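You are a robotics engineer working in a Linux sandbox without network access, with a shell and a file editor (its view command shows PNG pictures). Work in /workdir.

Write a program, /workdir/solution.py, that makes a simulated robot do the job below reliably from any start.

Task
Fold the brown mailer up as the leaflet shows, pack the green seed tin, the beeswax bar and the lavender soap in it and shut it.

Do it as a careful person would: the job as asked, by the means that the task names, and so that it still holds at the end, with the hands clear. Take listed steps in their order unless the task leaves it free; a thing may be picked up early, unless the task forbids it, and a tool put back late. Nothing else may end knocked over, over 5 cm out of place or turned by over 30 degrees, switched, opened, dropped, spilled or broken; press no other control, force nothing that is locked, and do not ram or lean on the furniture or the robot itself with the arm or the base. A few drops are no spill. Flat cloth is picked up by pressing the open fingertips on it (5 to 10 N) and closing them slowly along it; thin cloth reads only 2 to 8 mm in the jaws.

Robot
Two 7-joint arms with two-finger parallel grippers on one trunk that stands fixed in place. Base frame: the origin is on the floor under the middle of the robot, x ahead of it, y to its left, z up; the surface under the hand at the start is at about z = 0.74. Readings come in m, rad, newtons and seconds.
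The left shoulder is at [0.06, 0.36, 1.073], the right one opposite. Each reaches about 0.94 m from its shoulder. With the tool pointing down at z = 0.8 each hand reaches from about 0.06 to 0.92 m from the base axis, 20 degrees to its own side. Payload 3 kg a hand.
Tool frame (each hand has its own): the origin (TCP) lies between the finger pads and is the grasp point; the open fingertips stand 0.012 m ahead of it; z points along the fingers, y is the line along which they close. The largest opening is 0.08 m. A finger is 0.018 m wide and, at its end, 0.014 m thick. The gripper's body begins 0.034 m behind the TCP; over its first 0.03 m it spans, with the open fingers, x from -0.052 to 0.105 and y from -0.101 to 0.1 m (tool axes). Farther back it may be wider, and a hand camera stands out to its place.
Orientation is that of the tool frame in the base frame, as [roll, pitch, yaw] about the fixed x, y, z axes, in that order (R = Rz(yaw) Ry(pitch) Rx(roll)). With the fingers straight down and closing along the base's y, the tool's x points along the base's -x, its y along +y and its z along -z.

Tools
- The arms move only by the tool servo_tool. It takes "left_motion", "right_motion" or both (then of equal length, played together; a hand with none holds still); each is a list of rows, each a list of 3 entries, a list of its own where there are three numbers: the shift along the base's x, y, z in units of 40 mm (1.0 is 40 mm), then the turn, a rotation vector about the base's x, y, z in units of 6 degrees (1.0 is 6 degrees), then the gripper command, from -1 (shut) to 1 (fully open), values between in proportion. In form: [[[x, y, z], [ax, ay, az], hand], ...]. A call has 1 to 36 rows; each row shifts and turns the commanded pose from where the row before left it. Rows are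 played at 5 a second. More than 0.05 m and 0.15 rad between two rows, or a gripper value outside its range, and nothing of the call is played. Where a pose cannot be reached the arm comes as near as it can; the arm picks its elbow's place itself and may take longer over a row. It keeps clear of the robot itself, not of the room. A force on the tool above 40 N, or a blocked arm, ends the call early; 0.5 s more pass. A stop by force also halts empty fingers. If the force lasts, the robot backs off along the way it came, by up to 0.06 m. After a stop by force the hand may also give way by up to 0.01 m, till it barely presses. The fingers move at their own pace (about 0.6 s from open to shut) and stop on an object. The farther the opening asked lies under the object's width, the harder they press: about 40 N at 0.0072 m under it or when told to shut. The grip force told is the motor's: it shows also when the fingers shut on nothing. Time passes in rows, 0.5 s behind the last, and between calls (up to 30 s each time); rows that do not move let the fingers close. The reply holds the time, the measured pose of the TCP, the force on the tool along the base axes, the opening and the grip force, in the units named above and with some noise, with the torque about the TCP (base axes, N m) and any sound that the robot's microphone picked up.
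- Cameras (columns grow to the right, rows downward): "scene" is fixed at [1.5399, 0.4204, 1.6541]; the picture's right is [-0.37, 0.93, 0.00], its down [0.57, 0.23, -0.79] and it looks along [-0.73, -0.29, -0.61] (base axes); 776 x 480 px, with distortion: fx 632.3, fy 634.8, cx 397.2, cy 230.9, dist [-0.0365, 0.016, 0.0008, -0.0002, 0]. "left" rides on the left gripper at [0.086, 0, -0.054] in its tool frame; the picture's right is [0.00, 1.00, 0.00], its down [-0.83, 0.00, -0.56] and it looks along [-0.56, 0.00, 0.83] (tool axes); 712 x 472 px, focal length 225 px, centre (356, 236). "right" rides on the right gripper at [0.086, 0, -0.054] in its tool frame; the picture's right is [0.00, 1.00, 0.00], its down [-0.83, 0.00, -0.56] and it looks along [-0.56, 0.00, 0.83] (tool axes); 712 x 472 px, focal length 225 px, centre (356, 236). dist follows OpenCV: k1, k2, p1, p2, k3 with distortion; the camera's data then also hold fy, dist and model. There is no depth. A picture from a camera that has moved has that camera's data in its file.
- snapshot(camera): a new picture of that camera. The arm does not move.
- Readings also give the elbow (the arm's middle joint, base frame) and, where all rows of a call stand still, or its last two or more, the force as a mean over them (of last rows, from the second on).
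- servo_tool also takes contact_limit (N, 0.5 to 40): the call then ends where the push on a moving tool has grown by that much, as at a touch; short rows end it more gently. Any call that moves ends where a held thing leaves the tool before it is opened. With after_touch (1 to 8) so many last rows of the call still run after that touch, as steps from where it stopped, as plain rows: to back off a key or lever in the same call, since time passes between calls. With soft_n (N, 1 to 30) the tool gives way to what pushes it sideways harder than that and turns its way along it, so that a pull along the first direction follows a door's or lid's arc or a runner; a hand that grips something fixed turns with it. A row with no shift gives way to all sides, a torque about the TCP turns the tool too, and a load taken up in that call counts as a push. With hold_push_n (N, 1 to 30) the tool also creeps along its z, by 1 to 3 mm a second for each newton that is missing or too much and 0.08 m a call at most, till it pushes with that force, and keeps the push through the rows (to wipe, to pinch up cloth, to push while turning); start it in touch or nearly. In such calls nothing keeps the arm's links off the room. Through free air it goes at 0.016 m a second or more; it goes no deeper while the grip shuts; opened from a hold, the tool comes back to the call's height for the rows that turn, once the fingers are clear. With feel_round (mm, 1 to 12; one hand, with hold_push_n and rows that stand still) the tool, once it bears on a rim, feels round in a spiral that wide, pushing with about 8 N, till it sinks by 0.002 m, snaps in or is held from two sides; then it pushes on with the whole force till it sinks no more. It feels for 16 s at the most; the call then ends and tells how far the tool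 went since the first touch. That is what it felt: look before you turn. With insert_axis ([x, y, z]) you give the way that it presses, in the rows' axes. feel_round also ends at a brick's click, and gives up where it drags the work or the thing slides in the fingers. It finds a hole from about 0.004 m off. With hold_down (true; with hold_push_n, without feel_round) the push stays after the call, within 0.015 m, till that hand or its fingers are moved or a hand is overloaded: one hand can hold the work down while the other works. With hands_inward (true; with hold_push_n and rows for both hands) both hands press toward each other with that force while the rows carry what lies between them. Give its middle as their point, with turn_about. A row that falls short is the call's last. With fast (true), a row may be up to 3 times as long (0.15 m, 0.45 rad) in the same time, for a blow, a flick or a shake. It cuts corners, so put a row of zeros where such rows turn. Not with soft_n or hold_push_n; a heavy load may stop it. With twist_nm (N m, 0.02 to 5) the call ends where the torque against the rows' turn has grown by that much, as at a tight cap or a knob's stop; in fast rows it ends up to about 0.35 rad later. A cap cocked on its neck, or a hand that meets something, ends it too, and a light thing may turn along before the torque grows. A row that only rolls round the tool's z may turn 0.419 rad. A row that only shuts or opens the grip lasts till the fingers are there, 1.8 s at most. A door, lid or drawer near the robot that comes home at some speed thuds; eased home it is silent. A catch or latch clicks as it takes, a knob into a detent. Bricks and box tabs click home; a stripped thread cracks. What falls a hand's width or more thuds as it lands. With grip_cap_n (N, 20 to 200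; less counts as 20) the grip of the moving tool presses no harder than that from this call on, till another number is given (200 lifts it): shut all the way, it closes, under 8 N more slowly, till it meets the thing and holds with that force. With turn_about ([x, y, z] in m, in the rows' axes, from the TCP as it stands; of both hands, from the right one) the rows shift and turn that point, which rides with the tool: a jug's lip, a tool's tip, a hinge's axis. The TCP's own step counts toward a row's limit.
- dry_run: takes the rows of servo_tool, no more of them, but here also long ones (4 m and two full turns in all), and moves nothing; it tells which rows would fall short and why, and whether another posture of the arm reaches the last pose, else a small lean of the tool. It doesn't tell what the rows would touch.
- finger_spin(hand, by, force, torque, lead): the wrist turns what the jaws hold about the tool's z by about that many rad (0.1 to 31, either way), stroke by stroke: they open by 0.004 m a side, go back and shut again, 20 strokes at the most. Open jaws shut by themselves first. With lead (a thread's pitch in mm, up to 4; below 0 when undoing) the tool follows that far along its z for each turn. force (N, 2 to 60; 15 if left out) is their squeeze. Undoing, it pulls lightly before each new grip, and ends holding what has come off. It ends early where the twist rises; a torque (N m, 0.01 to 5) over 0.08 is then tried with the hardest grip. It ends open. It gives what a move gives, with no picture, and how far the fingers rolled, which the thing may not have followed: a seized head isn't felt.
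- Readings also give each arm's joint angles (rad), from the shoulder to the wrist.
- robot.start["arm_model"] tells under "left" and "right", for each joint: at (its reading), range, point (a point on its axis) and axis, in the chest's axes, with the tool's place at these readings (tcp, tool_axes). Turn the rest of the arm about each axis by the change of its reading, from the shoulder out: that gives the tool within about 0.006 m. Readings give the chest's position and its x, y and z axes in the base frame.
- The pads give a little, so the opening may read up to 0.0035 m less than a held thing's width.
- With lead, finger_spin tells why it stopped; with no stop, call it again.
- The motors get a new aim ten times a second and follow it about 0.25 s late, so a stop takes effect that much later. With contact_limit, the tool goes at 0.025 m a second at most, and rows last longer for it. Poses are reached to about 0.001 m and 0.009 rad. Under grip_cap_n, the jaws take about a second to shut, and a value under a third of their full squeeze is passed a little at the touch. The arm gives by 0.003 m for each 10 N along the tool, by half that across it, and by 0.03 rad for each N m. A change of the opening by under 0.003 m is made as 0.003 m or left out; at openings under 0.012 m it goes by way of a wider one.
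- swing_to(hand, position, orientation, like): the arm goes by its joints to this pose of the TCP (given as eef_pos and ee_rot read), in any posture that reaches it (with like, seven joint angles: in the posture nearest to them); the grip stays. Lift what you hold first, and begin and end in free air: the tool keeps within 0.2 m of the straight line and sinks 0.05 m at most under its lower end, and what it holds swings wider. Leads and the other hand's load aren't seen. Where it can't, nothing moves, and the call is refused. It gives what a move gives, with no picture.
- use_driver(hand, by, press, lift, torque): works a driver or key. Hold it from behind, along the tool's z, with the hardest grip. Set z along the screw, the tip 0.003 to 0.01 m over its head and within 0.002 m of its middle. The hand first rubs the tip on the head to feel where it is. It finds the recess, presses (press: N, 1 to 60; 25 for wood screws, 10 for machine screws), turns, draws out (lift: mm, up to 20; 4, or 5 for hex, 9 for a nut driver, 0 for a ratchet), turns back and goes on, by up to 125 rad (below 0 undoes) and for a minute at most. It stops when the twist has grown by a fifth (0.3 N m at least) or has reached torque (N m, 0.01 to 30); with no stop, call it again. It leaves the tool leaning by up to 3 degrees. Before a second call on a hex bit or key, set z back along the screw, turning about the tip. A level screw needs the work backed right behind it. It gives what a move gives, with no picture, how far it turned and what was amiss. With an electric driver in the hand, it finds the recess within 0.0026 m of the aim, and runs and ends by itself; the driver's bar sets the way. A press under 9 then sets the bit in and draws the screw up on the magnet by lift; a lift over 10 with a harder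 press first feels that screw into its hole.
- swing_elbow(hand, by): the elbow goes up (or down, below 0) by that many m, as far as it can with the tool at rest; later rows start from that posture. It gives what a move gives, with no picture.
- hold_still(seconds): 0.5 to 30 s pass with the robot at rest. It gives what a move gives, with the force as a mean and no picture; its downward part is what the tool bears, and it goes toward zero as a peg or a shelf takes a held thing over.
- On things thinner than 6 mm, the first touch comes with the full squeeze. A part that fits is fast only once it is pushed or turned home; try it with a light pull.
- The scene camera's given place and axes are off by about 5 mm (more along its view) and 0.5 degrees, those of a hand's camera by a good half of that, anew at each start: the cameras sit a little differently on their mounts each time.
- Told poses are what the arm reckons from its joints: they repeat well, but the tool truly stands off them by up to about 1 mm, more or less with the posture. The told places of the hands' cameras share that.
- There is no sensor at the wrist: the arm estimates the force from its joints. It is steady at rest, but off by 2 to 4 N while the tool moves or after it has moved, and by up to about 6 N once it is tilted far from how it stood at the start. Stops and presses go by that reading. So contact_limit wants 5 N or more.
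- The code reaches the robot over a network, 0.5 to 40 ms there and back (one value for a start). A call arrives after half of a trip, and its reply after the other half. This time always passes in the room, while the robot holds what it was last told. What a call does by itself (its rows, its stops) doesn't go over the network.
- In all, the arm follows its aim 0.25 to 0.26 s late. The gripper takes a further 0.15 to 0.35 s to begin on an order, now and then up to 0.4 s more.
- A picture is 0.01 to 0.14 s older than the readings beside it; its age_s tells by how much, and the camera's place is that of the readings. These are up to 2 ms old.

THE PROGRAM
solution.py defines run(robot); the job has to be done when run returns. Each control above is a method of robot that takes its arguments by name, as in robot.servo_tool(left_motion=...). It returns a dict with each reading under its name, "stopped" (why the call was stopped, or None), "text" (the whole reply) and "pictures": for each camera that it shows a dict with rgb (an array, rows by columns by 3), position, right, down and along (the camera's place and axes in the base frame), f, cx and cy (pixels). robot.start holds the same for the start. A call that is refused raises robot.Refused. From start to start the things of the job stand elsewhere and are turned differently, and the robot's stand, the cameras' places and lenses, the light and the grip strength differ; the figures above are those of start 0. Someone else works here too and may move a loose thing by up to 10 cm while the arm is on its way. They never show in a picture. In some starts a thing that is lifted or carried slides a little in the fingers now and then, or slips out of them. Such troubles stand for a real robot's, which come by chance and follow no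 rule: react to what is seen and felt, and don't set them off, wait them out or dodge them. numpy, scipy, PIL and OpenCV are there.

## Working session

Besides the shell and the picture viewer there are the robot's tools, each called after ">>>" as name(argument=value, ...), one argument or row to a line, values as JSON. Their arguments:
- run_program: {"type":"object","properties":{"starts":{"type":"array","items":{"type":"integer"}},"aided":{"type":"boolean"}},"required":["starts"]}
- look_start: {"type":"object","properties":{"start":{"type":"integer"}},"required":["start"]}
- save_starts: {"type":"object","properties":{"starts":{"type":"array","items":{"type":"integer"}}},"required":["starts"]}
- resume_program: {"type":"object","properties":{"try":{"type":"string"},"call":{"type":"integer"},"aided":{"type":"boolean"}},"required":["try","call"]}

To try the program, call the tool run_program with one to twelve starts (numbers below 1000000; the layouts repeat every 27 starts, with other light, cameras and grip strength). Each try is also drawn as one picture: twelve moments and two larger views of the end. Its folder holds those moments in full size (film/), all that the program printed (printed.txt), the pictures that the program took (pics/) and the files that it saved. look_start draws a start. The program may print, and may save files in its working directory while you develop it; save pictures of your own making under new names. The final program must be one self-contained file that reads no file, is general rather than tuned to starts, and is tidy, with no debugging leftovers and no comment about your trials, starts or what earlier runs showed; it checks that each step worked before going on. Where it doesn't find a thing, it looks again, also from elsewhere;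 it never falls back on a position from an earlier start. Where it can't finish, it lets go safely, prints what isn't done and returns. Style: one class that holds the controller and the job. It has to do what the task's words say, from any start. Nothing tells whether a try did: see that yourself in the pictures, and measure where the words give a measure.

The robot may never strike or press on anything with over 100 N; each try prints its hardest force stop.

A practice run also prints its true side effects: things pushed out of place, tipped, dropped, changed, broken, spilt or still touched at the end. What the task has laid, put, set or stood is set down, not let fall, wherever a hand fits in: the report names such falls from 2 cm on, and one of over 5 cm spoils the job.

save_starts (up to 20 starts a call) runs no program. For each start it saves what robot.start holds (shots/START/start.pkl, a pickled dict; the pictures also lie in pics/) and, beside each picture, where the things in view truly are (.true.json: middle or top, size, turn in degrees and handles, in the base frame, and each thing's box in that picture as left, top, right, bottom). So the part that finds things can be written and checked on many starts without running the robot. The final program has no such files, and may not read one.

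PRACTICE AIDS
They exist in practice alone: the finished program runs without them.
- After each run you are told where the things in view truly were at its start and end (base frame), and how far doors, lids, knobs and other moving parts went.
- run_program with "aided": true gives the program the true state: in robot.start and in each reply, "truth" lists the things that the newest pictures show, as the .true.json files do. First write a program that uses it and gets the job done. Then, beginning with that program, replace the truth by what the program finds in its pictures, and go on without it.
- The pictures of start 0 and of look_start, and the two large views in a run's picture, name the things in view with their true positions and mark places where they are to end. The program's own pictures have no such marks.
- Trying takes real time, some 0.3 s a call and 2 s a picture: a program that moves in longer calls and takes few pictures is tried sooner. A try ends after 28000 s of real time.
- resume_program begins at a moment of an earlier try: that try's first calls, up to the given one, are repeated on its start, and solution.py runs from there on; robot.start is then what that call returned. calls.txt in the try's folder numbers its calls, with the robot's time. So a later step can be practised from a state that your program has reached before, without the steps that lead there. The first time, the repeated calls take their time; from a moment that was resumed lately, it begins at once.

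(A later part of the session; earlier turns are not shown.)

```bash
cd /workdir && cat src/e_goods.py; cat dev_tail.py
```

```text
    # ------------------------------------------------------------------ choosing where to work

    def stations(self, poses, outline, yaw, near, but=(), stay=0, swivels=(0, -10, 10)):
        """Places and turns of the mailer, close to these, at which the hands can take their poses; the best first.

        The poses (by hand) and the outline, which has to stay clear, are given about the mailer.
        """
        steps = np.arange(-240, 241, 12)
        places = near + np.array([(x, y, 0) for x in steps for y in steps])
        places = places[self.at(self.support, places) > 45]
        options = []
        for turned in yaw + np.array(swivels):
            spin = turn(z=turned)
            fit = np.minimum(self.room(places[:, None] + np.array(outline) @ spin.T, but).min(1) / 20, 1)
            for hand, way in poses.items():
                for tip, axes, *gap in way:
                    tips, axes = places + spin @ tip, spin @ axes
                    reach = np.minimum(self.spare_reach(hand, tips, axes), np.linalg.norm((tips - SHOULDER[hand])[:, :2], axis=1) - 300)
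                    fit = np.min([fit, reach / 25, self.hand_room(tips, axes, *gap, but=but) / 16,
                                  self.at(self.support, tips) / 25 + (tip[2] > 7)], 0)
            score = 100 * fit + self.at(self.support, places).clip(0, 120) / 2.5
            score -= np.linalg.norm((places - near) * (2, 1, 0), axis=1) / 8 + abs(turned - yaw) / 1.5
            score += stay * (turned == yaw) * (places == near).all(1)
            options += zip(score, places, itertools.repeat(turned))
        return sorted(options, key=lambda option: -option[0])

    def first_free(self, stations):
        """The best of these places and turns, given that the card must not shove anything on its way there."""
        card, best = self.local(self.card_points()), (-np.inf,)
        for score, place, yaw in stations:
            if score < best[0]:
                break
            room = min(self.room(self.centre + t * (place - self.centre) + card @ turn(z=self.yaw + t * wrap(yaw - self.yaw)).T).min()
                       for t in np.linspace(0.15, 1, 8))
            best = max(best, (score - 10 * max(0, 10 - room), place, yaw), key=lambda option: option[0])
        return best[1:]

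    # ------------------------------------------------------------------ the goods

    def grips(self, name, leans, place=None):
        """Ways to take one of the goods, as it lies or at another place: cost, hand, world pose and the width in the jaws."""
        centre, yaw = place or self.goods[name]
        size = GOODS[name][0]
        card = self.card_points()
        card = np.c_[card, np.zeros(len(card))][card[:, 2] > 8]
        options = []
        for quarter, lean, skew, inset in itertools.product(range(4), leans, (0, -12, 12, -24, 24), (0, 9, 16)):
            width, span = size[1 - quarter % 2], size[quarter % 2]
            gap = min(80, width + 22 + abs(skew) / 2)
            if lean > 0 and (quarter % 2 or skew or inset) or quarter % 2 and (abs(skew) > 12 or inset > span / 2 - 7):
                continue
            spin = turn(z=yaw + 90 * quarter)
            axes = spin @ turn(z=skew) @ down(0, 0, lean)
            tip = centre + spin @ (-inset, 0, 6.4 + 4.5 * sin(abs(lean))) + 5 * axes[:, 2] * (1, 1, 0)
            room = min(self.hand_room(tip, axes, gap, but=[name]), self.apart(self.hand_at(tip, axes, gap), card).min() if len(card) else 99)
            cost = 0.3 * abs(lean) + 0.6 * abs(skew) + inset + 8 * (quarter % 2) + 3 * max(0, 12 - room)
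            for hand in HANDS:
                spare = self.spare_reach(hand, tip, axes)
                across = max(0, -SIDE[hand] * centre[1]) / 20
                options.append((cost + across + max(0, 25 - spare) ** 2 / 12, hand, (tip, axes, gap), width))
        return sorted(options, key=lambda option: option[0])

    def pick(self, name, leans, then=()):
        """Take one of the goods with a hand that can then take these poses. Returns it, and its pose about the good."""
        later = {hand: self.effort(hand, then) if then else 0 for hand in HANDS}
        for _ in range(5):
            grips = self.grips(name, leans)
            options = [(cost + (later[hand] + self.effort(hand, [raised(pose, 70), pose])) / 3, hand, pose, width)
                       for side in HANDS for cost, hand, pose, width in [grip for grip in grips if grip[1] == side][:4]]
            _, hand, (tip, axes, gap), width = min(options, key=lambda option: option[0])
            centre, yaw = self.goods[name]
            hold = (tip - centre) @ turn(z=yaw), turn(z=-yaw) @ axes, gap

            def pose():
                centre, yaw = self.goods[name]
                return centre + turn(z=yaw) @ hold[0], turn(z=yaw) @ hold[1], gap

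            self.make_way(hand)
            self.travel(hand, raised(pose(), 70), pose())
            if self.look_at_good(name, hand) > 25:
                continue
            self.go(hand, raised(pose(), 24), step=15)
            if self.look_at_good(name, hand) < 6 and not self.go(hand, pose(), step=6, contact_limit=8) \
                    and self.look_at_good(name, hand) < 6:
                self.grip(hand, 0, 20)
                self.shift(hand, 12 * UP, step=6)
                if abs(self.opening(hand) - width + 1) < 4.5:
                    self.held = name
                    return hand, hold
                self.shift(hand, -12 * UP, step=6, contact_limit=6)
                self.grip(hand, gap)
            self.rise(hand, 70)
            self.look_at_good(name, hand)
        raise RuntimeError(f"could not take hold of the {name}")

    def still_held(self, hand, stop):
        """Check after a move that the jaws have not lost what they carry."""
        if self.opening(hand) < 25:
            raise RuntimeError(f"the {self.held} slipped out of the jaws")
        if stop:
            raise RuntimeError(stop)

    def set_down(self, hand):
        """Lower what a hand holds till it rests, let it go and rise."""
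        tip, axes = self.aim[hand]
        lowest = np.array([*tip[:2], 4 + 4.5 * np.hypot(*axes[:2, 2])])
        for _ in range(3):
            if not self.go(hand, (lowest, axes), step=4, contact_limit=6) or self.pose(hand)[0][2] < lowest[2] + 8:
                break
        self.grip(hand, self.opening(hand) + 16)
        self.rise(hand, 60)

    def awkward(self, name, place=None):
        """What it costs to take one of the goods in the way that it is packed."""
        return self.grips(name, (5,), place)[0][0]

    def in_the_way(self):
        return [name for name, (centre, _) in self.goods.items()
                if name not in self.stowed and (self.at(self.siding, centre) < 30 or self.awkward(name) > 45)]

    def clear_table(self):
        """Move the goods out of the way of the work; one that lies far off is drawn nearer first, if that helps."""
        for _ in range(2 * len(GOODS)):
            if not self.in_the_way():
                break
            name = min(self.in_the_way(), key=lambda name: np.linalg.norm(self.goods[name][0]))
            hand, hold = self.pick(name, (0, -15, -28, -36, -42))
            lean, options = np.degrees(np.arccos(min(1, -hold[1][2, 2]))), []
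            for rank, spot in enumerate(self.spots(hand, lean)):
                options += [(cost + 6 * rank, *more) for cost, *more in self.carries(hand, hold, spot)]
                if min(option[0] for option in options) < 40:
                    break
            _, way, place = min(options, key=lambda option: option[0])
            self.still_held(hand, self.go(hand, *way[:-1], raised(way[-1], 10), step=25))
            self.set_down(hand)
            if lean < 10 or np.linalg.norm(place[0] - self.goods[name][0]) < 20:
                self.stowed.add(name)
            self.goods[name], self.held = place, None
            self.look_at_good(name, hand)
        self.review()

    def spots(self, hand, lean):
        """Free places for what a hand holds, the best first: beside the work and then, for a leaning hand, on the way there."""
        others = [np.linalg.norm(PLANE - centre, axis=2) - 84 for name, (centre, _) in self.goods.items() if name != self.held]
        reach, away = np.linalg.norm(GRID - SHOULDER[hand][:2], axis=2), np.linalg.norm(PLANE - self.work_place[0], axis=2)
        free = np.min([self.support - 38, self.room(PLANE, GOODS) - 90, *others], 0)
        beside = np.min([free, self.siding - 40, reach - 330 - 9 * lean, 740 - reach, 420 - away], 0).clip(None, 4) - (reach + 2 * away) / 300
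        nearer = np.minimum(free, 690 - reach).clip(None, 4) - np.linalg.norm(PLANE - self.goods[self.held][0], axis=2) / 100
        for score in [beside] * 4 + [nearer] * 2:
            if score is beside and lean > 10 and score.max() < -5 or score is nearer and lean < 10:
                continue
            spot = PLANE[np.unravel_index(score.argmax(), score.shape)]
            yield spot + 3 * self.at(self.footprint(), spot) * UP
            score[np.linalg.norm(PLANE - spot, axis=2) < 60] = -np.inf

    def carries(self, hand, hold, spot):
        """Ways to carry what a hand holds low over the table to a spot: cost, poses, and how it then lies."""
        centre, yaw = self.goods[self.held]
        around = self.surroundings(hand)
        bend = (self.work_place[0] - (centre + spot) / 2) * (np.linalg.norm(spot - centre) > 250)
        for by in sorted(range(-180, 181, 30), key=abs):
            way = []
            for t, rise in [(t, 36) for t in np.linspace(0, 1, 10)] + [(1, 0), (1, 60)]:
                spin = turn(z=yaw + by * np.clip(2 * t - 0.2, 0, 1))
                way.append((centre + (spot - centre) * t + 2 * t * (1 - t) * bend + spin @ hold[0] + rise * UP, spin @ hold[1]))
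            legs = [(np.linspace(start, end, 6), axes) for (start, _), (end, axes) in zip(way, way[1:])]
            room = min(min(self.hand_room(tips, axes, hold[2] - 10).min(), self.room(tips).min() - 30) for tips, axes in legs[1:])
            cost = abs(by) / 15 + min(self.awkward(self.held, (spot, yaw + by)), 80)
            cost += 1000 - room if room < 8 else self.follow(hand, self.joints(hand), way, around)[0]
            yield cost, way[:-1], (spot, yaw + by)
            if cost < 15:
                return

    def pack(self, name):
        """Put one of the goods in the mailer, unless it lies there; from then on it is part of it."""
        def inside():
            return (np.abs(self.local(self.goods[name][0])[:2]) < (64, 30)).all()

        if not inside():
            self.put_in(name)
        if inside():
            del self.goods[name]

    def put_in(self, name):
        """Set one of the goods down in the mailer and slide it to its place, clear of the next one."""
        side, release, rest = PLACES[name]
        width = GOODS[name][0][1]
        axes = down(-90, -5)
        over, low = (np.array([release, -4.0, 100]), axes), (np.array([release, 1, 17 if side else 22.5]), axes)
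        start, end = (release - side * (width / 2 + 22), rest - side * (width / 2 + 12))
        slide = [(np.array([x, 1, 17]), axes) for x in (start, end, end - side * 8)]
        out = [(np.array([0, y, z]), axes) for y, z in ((-4, 70), (-4, 120), (-34, 150))]
        hand, _ = self.pick(name, (5,), [self.world(pose) for pose in (over, low, *slide[:2], out[-1])])
        self.still_held(hand, self.rise(hand, 70))
        self.come(hand, (np.array([release, -45.0, 105]), axes), over, low, *slide[:2], out[-1])
        self.look()
        self.still_held(hand, self.work(hand, over, raised(low, 20), step=15))
        self.work(hand, low, step=5, contact_limit=8)
        self.grip(hand, width + 7)
        self.work(hand, raised(low, 15), step=5)
        if side:
            self.work(hand, raised(slide[0], 15), step=10)
            self.grip(hand, 0)
            self.work(hand, *slide, step=5)
        self.work(hand, *out[:2], step=20)
        self.goods[name], self.held = (self.centre + turn(z=self.yaw) @ (rest, 0, 3), self.yaw + 90), None
        self.look_at_good(name, hand)
        self.shift(hand, turn(z=self.yaw) @ (out[2][0] - out[1][0]))



# ======================================================================= development harness
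import builtins, pickle, time, os, traceback, glob
np.set_printoptions(precision=1, suppress=True, linewidth=220)
NAMES = {"front": "front wall", "back": "back wall", "lid": "lid", "tuck": "tuck flap"}
for _s, _w in ((1, "right"), (-1, "left")):
    for _k, _n in (("front ear", "front ear"), ("back ear", "back ear"), ("outer", "outer wall"), ("top", "wall top"), ("inner", "inner wall"), ("wing", "lid wing")):
        NAMES[_k, _s] = f"{_w} {_n}"
SHORT = {k: "".join(w[0] for w in n.split()) if n != "lid" else n for k, n in NAMES.items()}
def log(*a):
    with open("log.txt", "a") as f: builtins.print(*a, file=f)
def where():
    f = sys._getframe(); o = []
    while f:
        if f.f_code.co_name in vars(MailerJob) and f.f_code.co_name not in ("move", "go", "work", "come", "attempt", "run", "shift", "snap", "track"): o.append(f"{f.f_code.co_name}:{f.f_lineno}")
        f = f.f_back
    return "<".join(o[:3])
class Proxy:
    def __init__(s, robot):
        s.r = robot; s.start = robot.start; s.Refused = robot.Refused; s.n = 0; s.T = {}; s.job = None; s.take(robot.start); s.pics = []
    def take(s, o):
        for t in o.get("truth") or []: s.T[t["name"]] = t
    def __getattr__(s, name):
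        def call(**kw):
            try: o = getattr(s.r, name)(**kw)
            except s.Refused as e:
                s.n += 1; log(s.n, "REFUSED", name, str(e)[:200], where()); raise
            s.n += 1; s.take(o); j = s.job
            if name == "snapshot": s.pics.append((kw["camera"], o["pictures"][kw["camera"]])); return o
            old, j.reply = j.reply, o
            hands = [h for h in HANDS if h + "_motion" in kw or kw.get("hand") == h or name == "servo_tool" and j.pressing == h and o["stopped"]] or HANDS
            txt = " | ".join(f"{h[0]} {j.local(j.pose(h)[0])} e{j.local(j.pose(h)[0]) - j.local(j.aim[h][0]) if name != 'swing_to' else ''} F{np.array(o[h + '_wrist_force']) @ turn(z=j.yaw)} g{j.opening(h):.1f}" for h in hands)
            j.reply = old
            extra = [l for l in o["text"].split("\n") if "heard" in l or "out of reach" in l]
            log(f"  {s.n} {o['clock']:.0f}s {where()} {txt} {s.brief()}", *extra, "STOP " + o["stopped"][:110] if o["stopped"] else "")
            return o
        return call
    last = {}
    def brief(s, full=False):
        if "brown mailer" not in s.T: return ""
        m = s.T["brown mailer"]; now = {SHORT[k]: s.T["brown mailer " + n]["now"] for k, n in NAMES.items() if "brown mailer " + n in s.T}
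        now.update(x=m["centre"][0] * 1000, y=m["centre"][1] * 1000, yaw=m["yaw"], tilt=m["tilt"])
        for k, t in s.T.items():
            if k in GOODS or k == "mailer leaflet": now.update({k.split()[-1] + "X": t["centre"][0] * 1000, k.split()[-1] + "Y": t["centre"][1] * 1000})
        ch = {k: v for k, v in now.items() if abs(v - s.last.get(k, 0)) > 1.4 or full and abs(v) > 1.4}; s.last = {**s.last, **ch}
        return " ".join(f"{k}={v:.0f}" for k, v in ch.items())
class Dev(MailerJob):
    def true_state(s):
        T = s.robot.T; st = s.state.copy()
        if "brown mailer" in T:
            m = T["brown mailer"]; st[:3] = *np.array(m["centre"][:2]) * 1000, s.yaw + wrap(m["yaw"] - s.yaw)
            piv = [(T["brown mailer " + NAMES[k]]["pivot"], PANELS[k][1]) for k in ("front", "back", ("outer", 1), ("outer", -1)) if "brown mailer " + NAMES[k] in T]
            if len(piv) == 4 and m["tilt"] < 2:
                W, L = (np.array([p[i][:2] for p in piv], float) for i in (0, 1)); W *= 1000
                st[:2] = (W.mean(0) * 4 + st[:2]) / 5; W -= W.mean(0)
                st[2] += 0.6 * wrap(np.degrees(np.arctan2((L[:, 0] * W[:, 1] - L[:, 1] * W[:, 0]).sum(), (L * W).sum())) - st[2])
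        for i, k in enumerate(CREASES):
            if "brown mailer " + NAMES[k] in T: st[3 + i] = T["brown mailer " + NAMES[k]]["now"]
        return st
    def dump(s, kind, **more):
        r = s.robot; pics, r.pics = r.pics, []
        keep = {k: v for k, v in s.reply.items() if k.startswith(("left", "right"))}
        for _, p in pics: p["jpg"] = cv2.imencode(".jpg", p["rgb"][..., ::-1], [1, 98, cv2.IMWRITE_JPEG_SAMPLING_FACTOR, cv2.IMWRITE_JPEG_SAMPLING_FACTOR_444])[1]
        pickle.dump(dict(kind=kind, where=where(), pics=[(c, {k: v for k, v in p.items() if k != "rgb"}) for c, p in pics], reply=keep, state=s.state.copy(),
                         true=s.true_state(), T=dict(r.T), goods=dict(s.goods), locked=set(s.locked), certainty=s.certainty, held=s.held, mounts=dict(s.mounts), wood=dict(s.wood), **more), open(f"d{r.n + s.base:04}_{kind}.pkl", "wb"))
    def true_good(s, name):
        t = s.robot.T[name]; return np.array([t["centre"][0] * 1000, t["centre"][1] * 1000, t['foot_top_z'][0] * 1000 - TABLE]), t["yaw"]
    def view(s, camera, picture):
        v = super().view(camera, picture)
        if s.siding is None: s.surveyed.append((camera, picture, {k: v for k, v in s.reply.items() if k.startswith(("left", "right"))}))
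        return v
    def calibrate(s, views):
        pickle.dump(dict(views=s.surveyed, state=s.state.copy(), true=s.true_state(), T=dict(s.robot.T)), open("survey.pkl", "wb")); s.robot.pics = []
        super().calibrate(views); log("  CALIB", *s.mounts.values(), "err", (s.state - s.true_state())[:3], "scores", np.array([s.agreement([v], 0.8)[0] for v in views]))
    def good_err(s, name, seen):
        return f"ERR {seen[0] - s.true_good(name)[0]} {wrap(2 * (seen[1] - s.true_good(name)[1])) / 2:.0f} t{s.robot.T[name]['tilt']}" if name in s.robot.T else ""
    def seek_good(s, name, views):
        seen = super().seek_good(name, views); log(f"  {s.robot.n} SEEK {name} {seen[0]} {seen[1]:.0f} {s.good_err(name, seen)}")
        if s.siding is not None: s.dump("seek", name=name)
        return seen
    def plan_work(s):
        super().plan_work(); l = s.robot.T.get("mailer leaflet"); log("  PLAN", s.work_place, "from", s.state[:3], "leaflet", s.leaflet, *(("err", (s.leaflet[0] - np.array(l["centre"]) * 1000) @ turn(z=s.leaflet[1]) + (0, 96.5, 0)) if l and s.leaflet else ()))
    def track(s, views, creases):
        s.dump("look", creases=creases); was = s.state.copy(); true = s.true_state(); t = time.time()
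        s.fits = []
        try: super().track(views, creases)
        finally:
            if "track" in TRUTH: s.state = true
            log(f"  {s.robot.n} LOOK {where()} {time.time() - t:.0f}s", [round(f[0]) for f in s.fits], f"moved {(s.state - was)[:3]}", " ".join(f"{SHORT[k]}={s.angle(k):.0f}" for k in creases if abs(s.angle(k)) > 3),
                *(("ERR", (s.state - true)[:3], " ".join(f"{SHORT[k]}={e:.0f}" for k, e in zip(CREASES, (s.state - true)[3:]) if abs(e) > 3.5)) if s.robot.T else ()))
    def agreement(s, views, scale, *a):
        v = super().agreement(views, scale, *a)
        if scale == 0.8 and hasattr(s, "fits"): s.fits.append((v[0], s.state.copy()))
        return v
    def look_at_good(s, name, hand):
        was = dict(s.goods)
        try: d = super().look_at_good(name, hand)
        finally: s.dump("good", name=name, hand=hand, was=was)
        log(f"  {s.robot.n} GOOD {name} {s.goods[name][0]} {s.goods[name][1]:.0f} moved {d:.1f} {s.good_err(name, s.goods[name])}"); return d
    def recover(s, creases):
        try: super().recover(creases)
        except Exception as e: log("TROUBLE in recover", repr(e)[:200], "<".join(f"{f.name}:{f.lineno}" for f in traceback.extract_tb(e.__traceback__)[:0:-1])); raise
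    def attempt(s, name, work, done, creases):
        s.index += 1
        if s.index < s.first: return True
        if s.index > LAST: return False
        keep = {k: v for k, v in vars(s).items() if k not in ("robot", "reply", "surveyed", "first", "base")}
        pickle.dump((keep, s.robot.T, s.robot.n + s.base), open(f"step{s.index:02}.pkl", "wb"))
        t = time.time(); log(f"== step {s.index} {name} at call {s.robot.n + s.base}")
        tries = [0]
        def logged():
            tries[0] += 1
            if tries[0] > TRIES: raise SystemExit
            try: work()
            except Exception as e: log("TROUBLE", repr(e)[:200], "<".join(f"{f.name}:{f.lineno}" for f in traceback.extract_tb(e.__traceback__)[:0:-1])); raise
            finally: log(f"-- {name}: {s.robot.brief(True)} est {s.state}")
        try: ok = super().attempt(name, logged, done, creases)
        except SystemExit: ok = False
        log(f"== {'ok' if ok else 'FAILED'} {name} tries {tries[0]} real {time.time() - t:.0f}s"); return ok
import sys
def run(robot):
    p = Proxy(robot); j = Dev(p); p.job = j; j.surveyed = []; j.index = -1; j.first = 0; j.base = 0
    if RESUME:
        keep, T, j.base = pickle.load(open(f"/workdir/runs/{RESUME[0]}/step{RESUME[1]:02}.pkl", "rb")); vars(j).update(keep); p.T = {**T, **p.T}
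        j.first, j.index = RESUME[1], -1; j.pressing = None; j.look()
    try: j.run()
    except Exception: log(traceback.format_exc()); raise
```

```bash
cd /workdir && sed -n 255,410p src/f_fold.py
```

```text
        self.press(hand, force)

    def rub(self, angle, radius=55):
        return self.on_wall(-1, angle, radius, -1, 30, 0, 12)

    def rub_front_up(self):
        """Feel for the table and for the flat front wall's edge, press on that and rub it up."""
        self.come("right", raised(self.rub(0, 66), 60), self.rub(0), self.rub(40))
        self.look()
        self.work("right", raised(self.rub(0, 66), 8), step=12)
        self.work("right", raised(self.rub(0, 66), -3), step=2.5)
        table = self.pose("right")[0][2]
        self.work("right", *[raised(self.rub(0, radius), table) for radius in (66, 54)], step=2.5)
        give = self.local(self.aim["right"][0] - self.pose("right")[0] + self.centre)[1]
        radius = np.clip(54 + give - 6, 49, 55)
        self.work("right", *[raised(self.rub(angle, radius), table) for angle in (0, 0, 4, 8, 15, 22, 30, 38)], step=2.5)
        self.wait(3)
        self.work("right", self.rub(28, 56), self.rub(18, 70), raised(self.rub(0, 70), 60), step=6)
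        self.expect({"front": 15})
        self.look("front")

    def fold_front(self):
        """Raise the front wall's edge off the table, then get under it and bend it well past upright."""
        def bend(angle, radius=45, lean=24):
            return self.on_wall(-1, angle, radius, lean, 30, extent=10)

        self.pin("left", -25, 12, down(90, 22), 19, partner=[self.rub(0), self.rub(40), bend(35, 48, 20), bend(138)])
        for _ in range(3):
            if self.angle("front") < 11:
                self.rub_front_up()
        start = max(2, self.angle("front") - 20)
        way = [bend(*values) for values in ((2, 53.5, 3), (8, 53.5, 5), (16, 53.5, 8), (25, 52, 14), (35, 48, 20), (55, 45, 22),
                                            (75,), (90,), (105,), (120,), (130,), (138,)) if values[0] >= start]
        outside = bend(start, 70, 3)
        self.come("right", raised(outside, 50), outside, *way[::3])
        self.work("right", raised(outside, 8), outside, step=12)
        self.work("right", *way, step=4.5)
        self.wait(6)
        self.work("right", *map(bend, (120, 100, 80, 60)), bend(60, 90), step=10)
        self.expect({"front": 80})
        self.lift_off(70)
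        self.review("front")

    @staticmethod
    def crease_poses():
        """One hand on the flat back wall, and the other's way as it swings the floor up by the front wall."""
        swing = [(np.array([60, 51.5 - 103 * cos(angle) + 34 * sin(lean), 1.5 + 103 * sin(angle) + 34 * cos(lean)]), down(0, lean))
                 for angle, lean in ((0, -4), (10, -4), (20, -2), (35, 0), (50, 2), (65, 3), (80, 4), (90, 5), (96, 6))]
        return {"left": [(np.array([-65.0, 84, 6]), down(90, 22))], "right": swing}

    def crease_back(self):
        """The lid is too limp to lift the back wall by, so hold that flat and swing the floor up instead."""
        (presser,), way = self.crease_poses().values()
        self.settle(self.crease_poses(), BLANK, 0)
        self.pin("left", *presser[0][:2], presser[1], 18, partner=way[2::2])
        self.take_hold("right", lambda: self.round_front(60, 0, height=35.5), *way[2::2])
        stop = self.work("right", *way, step=8)
        if not stop:
            self.wait(10)
            stop = self.work("right", *way[6:3:-1], step=8)
        if stop:
            raise RuntimeError(stop)
        self.lift_off(25)
        self.work("left", (np.array([-65, 130, 70]), presser[1]), (np.array([-65, 300, 90]), presser[1]))
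        self.work("right", *way[3:0:-1], step=8)
        self.work("right", way[0], step=3, contact_limit=8)
        self.let_go("right", 40)
        self.expect({"front": 38, "back": 46})
        self.review("front", "back")

    def fold_walls(self):
        """Bend the back wall and then the front wall so far over that they spring back to upright."""
        def back(angle, radius=47, lean=42):
            return self.on_wall(1, angle, radius, lean)

        def front(angle, radius=47, lean=42):
            return self.on_wall(-1, angle, radius, lean)

        leaning = down(-90, -22)
        holder = np.array([-10.0, -22, 14]), leaning
        outside = front(32, 70, 22)
        self.settle({"right": [(np.array([-10, -22, 3]), down(-90)), outside, front(90), front(150, 47, 35)],
                     "left": [back(8, 215), back(160, 47, 26)]}, BLANK, 0)
        under = [back(8, 215), back(10, 150), back(15, 110), back(25, 75)]
        self.pin("right", -10, -22, down(-90), 12, holder, outside, front(90), front(150), partner=[under[0], back(90), back(150)])
        self.press("right", 19, self.world(holder)[1])
        self.come("left", raised(under[0], 160), *under, back(90))
        self.work("left", *under)
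        self.work("left", back(40, 55), *map(back, (55, 70, 85, 100, 115, 130, 138, 144, 150)), step=6)
        self.wait(2)
        self.lift_off(14)
        self.work("right", (np.array([-10, -55, 70]), leaning), (np.array([0, -105, 75]), leaning), outside, step=12)
        self.work("left", back(148, 47, 34), back(152, 47, 30), back(156, 47, 28), back(160, 47, 26), step=3, sweep=2.5)
        self.wait(8)
        self.work("right", front(42, 55, 26), front(60, 47, 34), *map(front, (75, 90, 105, 120)), step=5, sweep=3)
        self.move([self.world(back(*values)) for values in ((152, 47, 32), (144, 47, 38), (136,))],
                  [self.world(front(*values)) for values in ((128,), (136,), (143, 47, 40))], step=5, sweep=3)
        self.work("right", front(149, 47, 37), front(153, 47, 35), step=5, sweep=3)
        self.wait(12)
        ease = ((130,), (110,), (90,), (70, 50, 34), (45, 65, 25))
        self.move([self.world(back(*values)) for values in ease], [self.world(front(*values)) for values in ease], step=10)
        self.move([self.world(back(30, 110, 35)), self.world(back(40, 200, 25))], [self.world(front(60, 110, 15))])
        self.expect({"front": 86, "back": 85, "lid": -17})
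        self.expect({(ear, side): -11 for ear in ("front ear", "back ear") for side in (1, -1)})
        self.review("front", "back", "lid")

    # ------------------------------------------------------------------ ears and side walls

    def fold_ears(self, side):
        """Hold the front wall with one hand and bend both ears of a side in with the other."""
        hand = "right" if side > 0 else "left"

        def back(angle, radius, height, swivel, lean_y, lean_x, wall):
            return self.on_ear(side, 1, wall, angle, radius, height, down(-90 + side * swivel, lean_y, side * lean_x))

        def front(angle, radius, height, lean_y, lean_x):
            return self.on_ear(side, -1, 87, angle, radius, height, down(-90, lean_y, side * lean_x))

        def beside(x, y, z, axes=down(-90 + side * 20, -2, 25 * side)):
            return np.array([side * x, y, z]), axes, 0

        behind = [beside(175, 30, 100), beside(160, 60, 30), beside(158, 81, 16), beside(135, 81, 15)]
        backs = [back(*values) for values in (
            (15, 43, 14, 20, 0, 25, 85), (30, 41, 14, 15, 2, 25, 88), (45, 40, 14, 5, 0, 25, 88), (60, 39, 14, 0, -8, 25, 88),
            (75, 38, 15, 0, -13, 23, 88), (90, 36, 16, 0, -14, 20, 88), (120, 33, 18, 0, -14, 10, 83),
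            (140, 31, 21, 0, -14, 5, 76), (155, 31, 23, 0, -12, 2, 70), (165, 31, 25, 0, -10, 0, 66))]
        fronts = [front(*values) for values in (
            (-28, 38, 24, -3, 18), (0, 36, 24, -3, 18), (30, 35, 24, -3, 20), (60, 34, 24, -3, 22), (90, 34, 24, -3, 22),
            (120, 33, 24, 0, 16), (140, 33, 26, 0, 12), (155, 33, 28, 2, 10), (165, 33, 29, 3, 8))]
        poses = self.roll_poses(side)
        poses[hand] += [behind[2], backs[-1], fronts[0]]
        self.settle(poses, FLAPS, -90)
        way = behind + backs[::3] + fronts[::4]
        self.take_hold(OTHER[hand], partial(self.front_hold, OTHER[hand]), partner=way)
        self.come(hand, *way)
        self.look()
        if self.angle(("back ear", side)) < 80:
            self.work(hand, *behind[1:], step=12)
            self.work(hand, *backs, step=7)
            self.wait(10)
            self.work(hand, *backs[7:4:-1], beside(120, 8, 25, down(-90, -14, 20 * side)), beside(135, -20, 75, fronts[0][1]), step=9)
            self.expect({("back ear", side): 97, "back": 69})
        if self.angle(("front ear", side)) < 80:
            self.work(hand, raised(fronts[0], 50), fronts[0], step=15)
            self.work(hand, *fronts[1:], step=7)
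            self.wait(10)
            self.work(hand, *fronts[6:3:-1], beside(120, -22, 30, fronts[4][1]), beside(135, -30, 100, fronts[4][1]), step=9)
            self.expect({("front ear", side): 98})
        self.let_go(OTHER[hand])
        self.review(("back ear", side), ("front ear", side), "back")

    def right_back_wall(self, hand):
        """Bending the ears has pushed the back wall out: pull it upright again by one of them."""
        side = -SIDE[hand]
        crease = np.array([0, 51.5, 1.5])
```

```bash
cd /workdir && for s in 49 50 41 38; do echo "#### $s"; grep -n -B4 -A6 "STOP" runs/076_start$s/log.txt | grep -v "as much as" | cut -c1-330 | awk '/push_round|lay_out|TROUBLE/' | head -24; done
```

```text
#### 49
65-  74 LOOK look:913<push_round:1411<lay_out:1362 1s [160, -24] moved [  8.4 -11.    3.1]  ERR [-1.5 -0.1 -0. ] 
66-  75 106s travel:519<push_round:1405<lay_out:1362 l [216.3  72.7 430.7] e[0.  0.4 0.4] F[-1.  -0.5 -0.3] g0.0  
67-  76 110s travel:520<push_round:1405<lay_out:1362 l [187.9  71.8 430.8] e F[-0.4  1.2  0. ] g0.0  
68-  77 112s travel:528<push_round:1405<lay_out:1362 l [187.9  70.5  49.5] e[-0.1 -0.7 -0.8] F[-0.2 -0.1 -0.8] g0.0  
69:  78 117s push_round:1407<lay_out:1362<tried:1821 l [180.7 -28.1  -0.4] e[ 24.9  61.4 -90.7] F[ 2.3  1.4 -1.3] g0.8 | r [16.6 47.   3.7] e[0.2 0.4 3.7] F[-2.4  1.   6.7] g0.0 x=598 y=-17 yaw=45 STOP stopped in row 20 (left hand): the force on the tool passed its limit at 55 N (the readings are from after the
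70-TROUBLE RuntimeError('stopped in row 20 (left hand): the force on the tool passed its limit at 55 N (the readings are from after the stop); the commanded pose is now the measured one') move:419<go:430<push_round:1407<lay_out:1362
95-  110 LOOK look:913<push_round:1411<lay_out:1362 1s [-9, 175, -44] moved [ 5.   8.2 12.3]  ERR [-2.  -0.2 -0. ] 
96-  111 157s lay_out:1364<tried:1821 r [ 2.6 54.   3.5] e[ 0.3 -2.6  3.5] F[-1.3 -3.9  6.1] g0.0 x=590 y=-5 
97-  114 LOOK look:913<lay_out:1366<tried:1821 1s [178, -17] moved [ 1.6 -0.4 -0.2]  ERR [-1.6 -0.1 -0. ] 
98-  115 160s travel:520<push_round:1405<lay_out:1362 l [187.9  71.6  50.5] e F[-0.7 -0.1 -0.7] g0.0  
99:  116 163s push_round:1407<lay_out:1362<tried:1821 l [194.   59.1  -1.9] e[ -3.9 103.9 -92.2] F[0.3 3.7 0.2] g0.0 | r [-0.8 39.3  3.5] e[-0.3 -2.2  3.5] F[-0.4 -0.3  2.2] g0.0  STOP stopped in row 10 (left hand): the force on the tool passed its limit at 53 N (the readings are from after the
100-TROUBLE RuntimeError('stopped in row 10 (left hand): the force on the tool passed its limit at 53 N (the readings are from after the stop); the commanded pose is now the measured one') move:419<go:430<push_round:1407<lay_out:1362
#### 50
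101-  104 136s lay_out:1364<tried:1821 r [ 67.8 -13.5   3.7] e[-1.9  0.1  3.5] F[-2.1  2.8  8. ] g0.0 x=581 y=-31 
102-  107 LOOK look:913<lay_out:1366<tried:1821 1s [204, 5] moved [2.9 1.3 0.2]  ERR [ 0.5 -0.1 -0.2] 
103-  108 139s travel:520<push_round:1405<lay_out:1362 l [159.2 -76.1  50.8] e F[ 0.6 -0.4  0.4] g55.4  
104-  109 141s travel:528<push_round:1405<lay_out:1362 l [158.6 -76.1  50.2] e[-0.5 -0.1 -0.1] F[ 0.6 -0.1  0.6] g0.0  
105:  110 143s push_round:1407<lay_out:1362<tried:1821 l [152.1 -76.    0.1] e[ 89.9  95.7 -90.2] F[ 2.7 -0.2 -0.3] g0.0 | r [10.8 32.9  3.8] e[-0.3 -0.1  3.6] F[0.3 1.3 0.7] g0.0  STOP stopped in row 9 (left hand): the force on the tool passed its limit at 51 N (the readings are from after the 
106-TROUBLE RuntimeError('stopped in row 9 (left hand): the force on the tool passed its limit at 51 N (the readings are from after the stop); the commanded pose is now the measured one') move:419<go:430<push_round:1407<lay_out:1362
#### 41
98-  109 LOOK look:913<lay_out:1360<tried:1821 1s [153, -18] moved [-0.2  0.1  0. ]  ERR [1.6 0.8 0.5] 
99-  110 146s lay_out:1364<tried:1821 r [24.3 35.8  3.8] e[-1.9 -1.1  3.5] F[-5.4  1.3 10.4] g0.0 x=596 y=2 
100-  113 LOOK look:913<lay_out:1366<tried:1821 2s [151, -34] moved [ 1.3 -1.3  0. ]  ERR [1.4 0.4 0.5] 
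101-  114 149s travel:520<push_round:1405<lay_out:1362 l [188.6  72.3  50.9] e F[-1.2 -1.9 -1.7] g0.0  
102:  115 154s push_round:1407<lay_out:1362<tried:1821 l [152.7 -74.2  -0.2] e[ 41.2  71.2 -90.5] F[-1.9  0.2  0. ] g0.0 | r [ 4.3 36.5  3.7] e[-0.6 -1.2  3.4] F[0.3 0.3 1.8] g0.0 x=602 y=-30 yaw=63 STOP stopped in row 24 (left hand): the force on the tool passed its limit at 40 N (the readings are from after the
103-TROUBLE RuntimeError('stopped in row 24 (left hand): the force on the tool passed its limit at 40 N (the readings are from after the stop); the commanded pose is now the measured one') move:419<go:430<push_round:1407<lay_out:1362
284-TROUBLE RuntimeError('stopped in row 18 (right hand): the force on the tool passed its limit at 45 N (the readings are from after the stop); the commanded pose is now the measured one') move:419<go:430<work:434<fold_walls:1515
#### 38
98-  101 131s lay_out:1364<tried:1821 r [ 19.2 -46.9   3. ] e[-0.9  0.   3.4] F[0.4 4.2 7.8] g0.0 x=563 y=222 
99-  104 LOOK look:913<lay_out:1366<tried:1821 1s [184, -54] moved [ 2.4  3.4 -0.8]  ERR [-0.   0.2 -0.2] 
100-  105 135s travel:520<push_round:1405<lay_out:1362 l [159.6 -76.   50.2] e F[-0.   0.9  0. ] g49.3  
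101-  106 136s travel:528<push_round:1405<lay_out:1362 l [159.2 -76.   50.5] e[-0.1  0.   0.2] F[ 1.1  1.  -0.2] g0.0  
102:  107 138s push_round:1407<lay_out:1362<tried:1821 l [154.8 -76.1  -0.1] e[ 90.9  99.4 -90.4] F[0.5 1.8 1.7] g0.0 | r [ 4.7 29.6  3.1] e[-0.6 -0.4  3.5] F[0.6 1.1 0.1] g0.0  STOP stopped in row 8 (left hand): the force on the tool passed its limit at 40 N (the readings are from after the 
103-TROUBLE RuntimeError('stopped in row 8 (left hand): the force on the tool passed its limit at 40 N (the readings are from after the stop); the commanded pose is now the measured one') move:419<go:430<push_round:1407<lay_out:1362
```

```bash
cd /workdir; echo; grep -h "push_round" runs/07[3-6]_start*/log.txt | grep -c "push_round:14[0-9][0-9]<lay_out"; grep -H "STOP" runs/07[0-6]_start*/log.txt | grep -v "as much as" | sed -E 's/runs\/([0-9]+_start[0-9]+)\/log.txt: +([0-9]+) [0-9]+s ([a-z_]+):[0-9]+<([a-z_]+).*STOP (.*)/\1 \2 \3 \4 \5/' | cut -c1-150
```

```text
204
071_start14 100 push_round lay_out stopped in row 12 (right hand): the force on the tool passed its limit at 40 N (the readings are from after th
runs/071_start14/log.txt:  237 391s fold_walls:1387 l [ 1.  33.1 38.9] e[ 1.  15.6 17.9] F[-1.1  3.4  5.3] g0.0 | r [ -8.7 -21.8   5.7] e[1.3 0.2 7.9]
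runs/071_start14/log.txt:  246 422s fold_walls:1394 r [  3.2 -37.9  51.4] e[  3.2 -21.5  32.6] F[-0.5 -2.4 -2.1] g0.0 fw=97 bw=147 lid=-25 y=-16 tilt=
runs/071_start14/log.txt:  274 472s fold_walls:1387 l [ 1.2 22.4 30.5] e[1.2 4.9 9.6] F[-0.1  3.8  7.1] g0.0 | r [ -8.  -22.9   5.7] e[ 2.  -0.9  8. ]
071_start14 409 grip roll_side stopped in row 1 (left hand): the held thing left the tool; the commanded pose is now the measured one
071_start24 281 grip roll_side stopped in row 1 (left hand): the held thing left the tool; the commanded pose is now the measured one
runs/071_start25/log.txt:  107 182s lay_out:1260 l [ -16.1 -135.3   -0.4] e[ 30.3 229.9   1. ] F[-0.1 -0.5 -0.9] g10.0 x=576 y=189 yaw=20 STOP stopped
runs/071_start6/log.txt:  216 354s fold_walls:1387 l [ 3.6 27.5 35.8] e[ 3.6 10.1 14.8] F[-1.5  0.6  4.2] g0.0 | r [ -8.1 -23.6   6.4] e[ 1.9 -1.6  8.
runs/071_start6/log.txt:  225 385s fold_walls:1394 r [  1.4 -37.7  52.4] e[  1.4 -21.2  33.5] F[ 0.2 -3.1 -0.9] g0.0 fw=96 bw=144 y=67 tilt=4 STOP sto
runs/071_start6/log.txt:  256 442s fold_walls:1387 l [ 0.5 23.8 30.4] e[0.5 6.3 9.5] F[-1.4  0.5  7.2] g0.0 | r [ -7.8 -23.5   6.3] e[ 2.2 -1.5  8.1] 
071_start6 393 grip roll_side stopped in row 1 (left hand): the held thing left the tool; the commanded pose is now the measured one
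071_start6 482 grip roll_side stopped in row 1 (right hand): the held thing left the tool; the commanded pose is now the measured one
073_start11 22 pick clear_table stopped in row 1 (left hand): the held thing left the tool; the commanded pose is now the measured one
073_start11 127 push_round lay_out stopped in row 23 (left hand): the force on the tool passed its limit at 40 N (the readings are from after the
runs/073_start11/log.txt:  214 303s fold_front:1361 l [-25.4  12.9   6. ] e[-0.2 -0.3  7.9] F[0.1 1.9 0.9] g0.0 | r [  31.9 -116.5   23.1] e[ 1.9 -4.6
runs/073_start15/log.txt:  116 169s fold_front:1371 l [-23.1  15.5   7.4] e[1.6 2.6 9.2] F[-3.3  2.   4.8] g9.1 | r [  32.3 -105.2   25.5] e[  2.3 -77
runs/073_start25/log.txt:  39 51s clear_table:1046 l [283.5 -63.8  26.2] e[658.   87.9   8.7] F[-0.1 -0.9 -1. ] g56.0  STOP stopped in row 1 (left han
runs/073_start25/log.txt:  78 104s clear_table:1046 l [ 216.  -157.3   46.3] e[109.5 -80.4  23.9] F[-0.6 -1.4 -0.5] g19.7  STOP stopped in row 4 (left
073_start6 442 grip roll_side stopped in row 1 (left hand): the held thing left the tool; the commanded pose is now the measured one
073_start6 488 grip roll_side stopped in row 1 (right hand): the held thing left the tool; the commanded pose is now the measured one
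073_start6 490 grip roll_side stopped in row 1 (right hand): the held thing left the tool; the commanded pose is now the measured one
runs/073_start7/log.txt:  49 67s clear_table:1046 r [-50.4 250.6  44. ] e[-314.1  288.3   26.5] F[-0.2  1.3 -4.5] g17.5  STOP stopped in row 8 (right 
074_start0 23 clear_table tried stopped in row 7 (left hand): the held thing left the tool; the commanded pose is now the measured one
074_start0 91 clear_table tried stopped in row 24 (right hand): the held thing left the tool; the commanded pose is now the measured one
074_start0 122 push_round lay_out stopped in row 11 (left hand): the force on the tool passed its limit at 40 N (the readings are from after the
074_start0 217 fold_front tried stopped in row 15 (left hand): the force on the tool passed its limit at 40 N (the readings are from after the
074_start0 450 insist roll_side stopped in row 1 (right hand): the held thing left the tool; the commanded pose is now the measured one
074_start0 452 grip roll_side stopped in row 1 (left hand): the force on the tool passed its limit at 40 N (the readings are from after the 
074_start10 137 rub_front_up fold_front stopped in row 2 (left hand): the force on the tool passed its limit at 40 N (the readings are from after the 
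074_start10 233 fold_walls tried stopped in row 26 (right hand): the force on the tool passed its limit at 40 N (the readings are from after th
074_start10 366 grip roll_side stopped in row 1 (left hand): the held thing left the tool; the commanded pose is now the measured one
074_start12 92 rub_front_up fold_front stopped in row 17 (left hand): the force on the tool passed its limit at 40 N (the readings are from after the
074_start12 338 grip roll_side stopped in row 1 (left hand): the held thing left the tool; the commanded pose is now the measured one
074_start12 340 grip roll_side stopped in row 1 (left hand): the held thing left the tool; the commanded pose is now the measured one
074_start12 387 insist roll_side stopped in row 1 (right hand): the held thing left the tool; the commanded pose is now the measured one
074_start12 389 grip roll_side stopped in row 1 (right hand): the held thing left the tool; the commanded pose is now the measured one
074_start15 368 insist roll_side stopped in row 1 (left hand): the held thing left the tool; the commanded pose is now the measured one
074_start25 234 fold_walls tried stopped in row 25 (right hand): the force on the tool passed its limit at 40 N (the readings are from after th
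074_start25 366 grip roll_side stopped in row 1 (left hand): the held thing left the tool; the commanded pose is now the measured one
074_start25 432 grip roll_side stopped in row 1 (right hand): the held thing left the tool; the commanded pose is now the measured one
074_start25 554 pick put_in stopped in row 4 (left hand): the force on the tool passed its limit at 40 N (the readings are from after the 
074_start3 92 rub_front_up fold_front stopped in row 19 (left hand): the force on the tool passed its limit at 40 N (the readings are from after the
074_start3 310 grip roll_side stopped in row 1 (left hand): the held thing left the tool; the commanded pose is now the measured one
074_start4 116 rub_front_up fold_front stopped in row 19 (left hand): the force on the tool passed its limit at 40 N (the readings are from after the
074_start4 200 crease_back tried stopped in row 14 (right hand): the force on the tool passed its limit at 40 N (the readings are from after th
074_start4 375 grip roll_side stopped in row 1 (left hand): the held thing left the tool; the commanded pose is now the measured one
074_start4 423 grip roll_side stopped in row 1 (right hand): the held thing left the tool; the commanded pose is now the measured one
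074_start7 45 clear_table tried stopped in row 7 (left hand): the held thing left the tool; the commanded pose is now the measured one
074_start7 275 fold_walls tried stopped in row 25 (right hand): the force on the tool passed its limit at 40 N (the readings are from after th
075_start10 405 grip roll_side stopped in row 1 (left hand): the held thing left the tool; the commanded pose is now the measured one
075_start10 406 insist roll_side stopped in row 1 (left hand): the held thing left the tool; the commanded pose is now the measured one
075_start10 408 grip roll_side stopped in row 1 (left hand): the held thing left the tool; the commanded pose is now the measured one
075_start10 409 insist roll_side stopped in row 1 (left hand): the held thing left the tool; the commanded pose is now the measured one
075_start10 457 grip roll_side stopped in row 1 (right hand): the held thing left the tool; the commanded pose is now the measured one
075_start10 458 insist roll_side stopped in row 1 (right hand): the held thing left the tool; the commanded pose is now the measured one
075_start28 207 fold_walls tried stopped in row 25 (right hand): the force on the tool passed its limit at 40 N (the readings are from after th
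075_start28 341 insist roll_side stopped in row 1 (left hand): the held thing left the tool; the commanded pose is now the measured one
075_start28 391 grip roll_side stopped in row 1 (right hand): the held thing left the tool; the commanded pose is now the measured one
075_start36 88 push_round lay_out stopped in row 14 (left hand): the force on the tool passed its limit at 40 N (the readings are from after the
075_start40 66 clear_table tried stopped in row 5 (right hand): the held thing left the tool; the commanded pose is now the measured one
075_start40 268 lift_off fold_walls stopped in row 2 (right hand): the force on the tool passed its limit at 40 N (the readings are from after the
075_start40 398 grip roll_side stopped in row 1 (left hand): the held thing left the tool; the commanded pose is now the measured one
075_start40 400 grip roll_side stopped in row 1 (left hand): the held thing left the tool; the commanded pose is now the measured one
075_start43 118 push_round lay_out stopped in row 9 (left hand): the force on the tool passed its limit at 46 N (the readings are from after the 
075_start43 119 recover recover stopped in row 1 (left hand): the force on the tool passed its limit at 40 N (the readings are from after the 
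075_start43 172 rub_front_up fold_front stopped in row 16 (left hand): the force on the tool passed its limit at 40 N (the readings are from after the
075_start43 271 lift_off fold_walls stopped in row 2 (right hand): the force on the tool passed its limit at 40 N (the readings are from after the
075_start43 398 grip roll_side stopped in row 1 (left hand): the held thing left the tool; the commanded pose is now the measured one
075_start43 400 grip roll_side stopped in row 1 (left hand): the held thing left the tool; the commanded pose is now the measured one
075_start43 448 grip roll_side stopped in row 1 (right hand): the held thing left the tool; the commanded pose is now the measured one
075_start44 162 lift_off fold_walls stopped in row 2 (right hand): the force on the tool passed its limit at 40 N (the readings are from after the
075_start44 292 grip roll_side stopped in row 1 (left hand): the held thing left the tool; the commanded pose is now the measured one
075_start45 212 fold_walls tried stopped in row 25 (right hand): the force on the tool passed its limit at 40 N (the readings are from after th
075_start45 347 grip roll_side stopped in row 1 (left hand): the held thing left the tool; the commanded pose is now the measured one
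075_start45 393 grip roll_side stopped in row 1 (right hand): the held thing left the tool; the commanded pose is now the measured one
075_start45 395 grip roll_side stopped in row 1 (right hand): the held thing left the tool; the commanded pose is now the measured one
075_start46 398 grip roll_side stopped in row 1 (left hand): the held thing left the tool; the commanded pose is now the measured one
075_start46 446 grip roll_side stopped in row 1 (right hand): the held thing left the tool; the commanded pose is now the measured one
075_start47 23 clear_table tried stopped in row 4 (right hand): the held thing left the tool; the commanded pose is now the measured one
076_start32 157 fold_front tried stopped in row 15 (left hand): the force on the tool passed its limit at 40 N (the readings are from after the
076_start32 158 fold_front tried stopped in row 3 (left hand): the force on the tool passed its limit at 40 N (the readings are from after the 
076_start32 235 fold_walls tried stopped in row 27 (right hand): the force on the tool passed its limit at 40 N (the readings are from after th
076_start32 368 grip roll_side stopped in row 1 (left hand): the held thing left the tool; the commanded pose is now the measured one
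076_start32 371 insist roll_side stopped in row 1 (left hand): the held thing left the tool; the commanded pose is now the measured one
076_start32 419 grip roll_side stopped in row 1 (right hand): the held thing left the tool; the commanded pose is now the measured one
076_start33 97 push_round lay_out stopped in row 20 (right hand): the force on the tool passed its limit at 40 N (the readings are from after th
076_start33 342 grip roll_side stopped in row 1 (left hand): the held thing left the tool; the commanded pose is now the measured one
076_start33 344 grip roll_side stopped in row 1 (left hand): the held thing left the tool; the commanded pose is now the measured one
076_start33 392 grip roll_side stopped in row 1 (right hand): the held thing left the tool; the commanded pose is now the measured one
076_start36 218 fold_walls tried stopped in row 25 (right hand): the force on the tool passed its limit at 40 N (the readings are from after th
076_start36 351 grip roll_side stopped in row 1 (left hand): the held thing left the tool; the commanded pose is now the measured one
076_start36 353 grip roll_side stopped in row 1 (left hand): the held thing left the tool; the commanded pose is now the measured one
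076_start36 399 grip roll_side stopped in row 1 (right hand): the held thing left the tool; the commanded pose is now the measured one
076_start36 401 grip roll_side stopped in row 1 (right hand): the held thing left the tool; the commanded pose is now the measured one
076_start38 107 push_round lay_out stopped in row 8 (left hand): the force on the tool passed its limit at 40 N (the readings are from after the 
076_start38 405 grip roll_side stopped in row 1 (left hand): the held thing left the tool; the commanded pose is now the measured one
076_start41 115 push_round lay_out stopped in row 24 (left hand): the force on the tool passed its limit at 40 N (the readings are from after the
076_start41 242 fold_walls tried stopped in row 24 (right hand): the force on the tool passed its limit at 40 N (the readings are from after th
076_start41 244 fold_walls tried stopped in row 5 (right hand): the force on the tool passed its limit at 40 N (the readings are from after the
076_start41 327 fold_walls tried stopped in row 18 (right hand): the force on the tool passed its limit at 45 N (the readings are from after th
076_start41 375 lift_off fold_walls stopped in row 2 (right hand): the force on the tool passed its limit at 40 N (the readings are from after the
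076_start41 507 grip roll_side stopped in row 1 (left hand): the held thing left the tool; the commanded pose is now the measured one
076_start46 172 fold_front tried stopped in row 16 (left hand): the force on the tool passed its limit at 40 N (the readings are from after the
076_start46 234 fold_walls tried stopped in row 19 (right hand): the force on the tool passed its limit at 43 N (the readings are from after th
076_start46 397 grip roll_side stopped in row 1 (left hand): the held thing left the tool; the commanded pose is now the measured one
076_start46 446 insist roll_side stopped in row 1 (right hand): the held thing left the tool; the commanded pose is now the measured one
076_start49 78 push_round lay_out stopped in row 20 (left hand): the force on the tool passed its limit at 55 N (the readings are from after the
076_start49 116 push_round lay_out stopped in row 10 (left hand): the force on the tool passed its limit at 53 N (the readings are from after the
076_start49 375 grip roll_side stopped in row 1 (left hand): the held thing left the tool; the commanded pose is now the measured one
076_start50 110 push_round lay_out stopped in row 9 (left hand): the force on the tool passed its limit at 51 N (the readings are from after the 
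076_start50 393 grip roll_side stopped in row 1 (left hand): the held thing left the tool; the commanded pose is now the measured one
076_start52 246 fold_walls tried stopped in row 26 (right hand): the force on the tool passed its limit at 40 N (the readings are from after th
076_start52 378 grip roll_side stopped in row 1 (left hand): the held thing left the tool; the commanded pose is now the measured one
076_start52 379 insist roll_side stopped in row 1 (left hand): the held thing left the tool; the commanded pose is now the measured one
076_start53 152 rub_front_up fold_front stopped in row 4 (left hand): the force on the tool passed its limit at 40 N (the readings are from after the 
076_start53 413 insist roll_side stopped in row 1 (right hand): the held thing left the tool; the commanded pose is now the measured one
076_start53 550 rise put_in stopped in row 4 (left hand): the held thing left the tool; the commanded pose is now the measured one
076_start53 618 carry settle stopped in row 26 (right hand): the force on the tool passed its limit at 40 N (the readings are from after th
```

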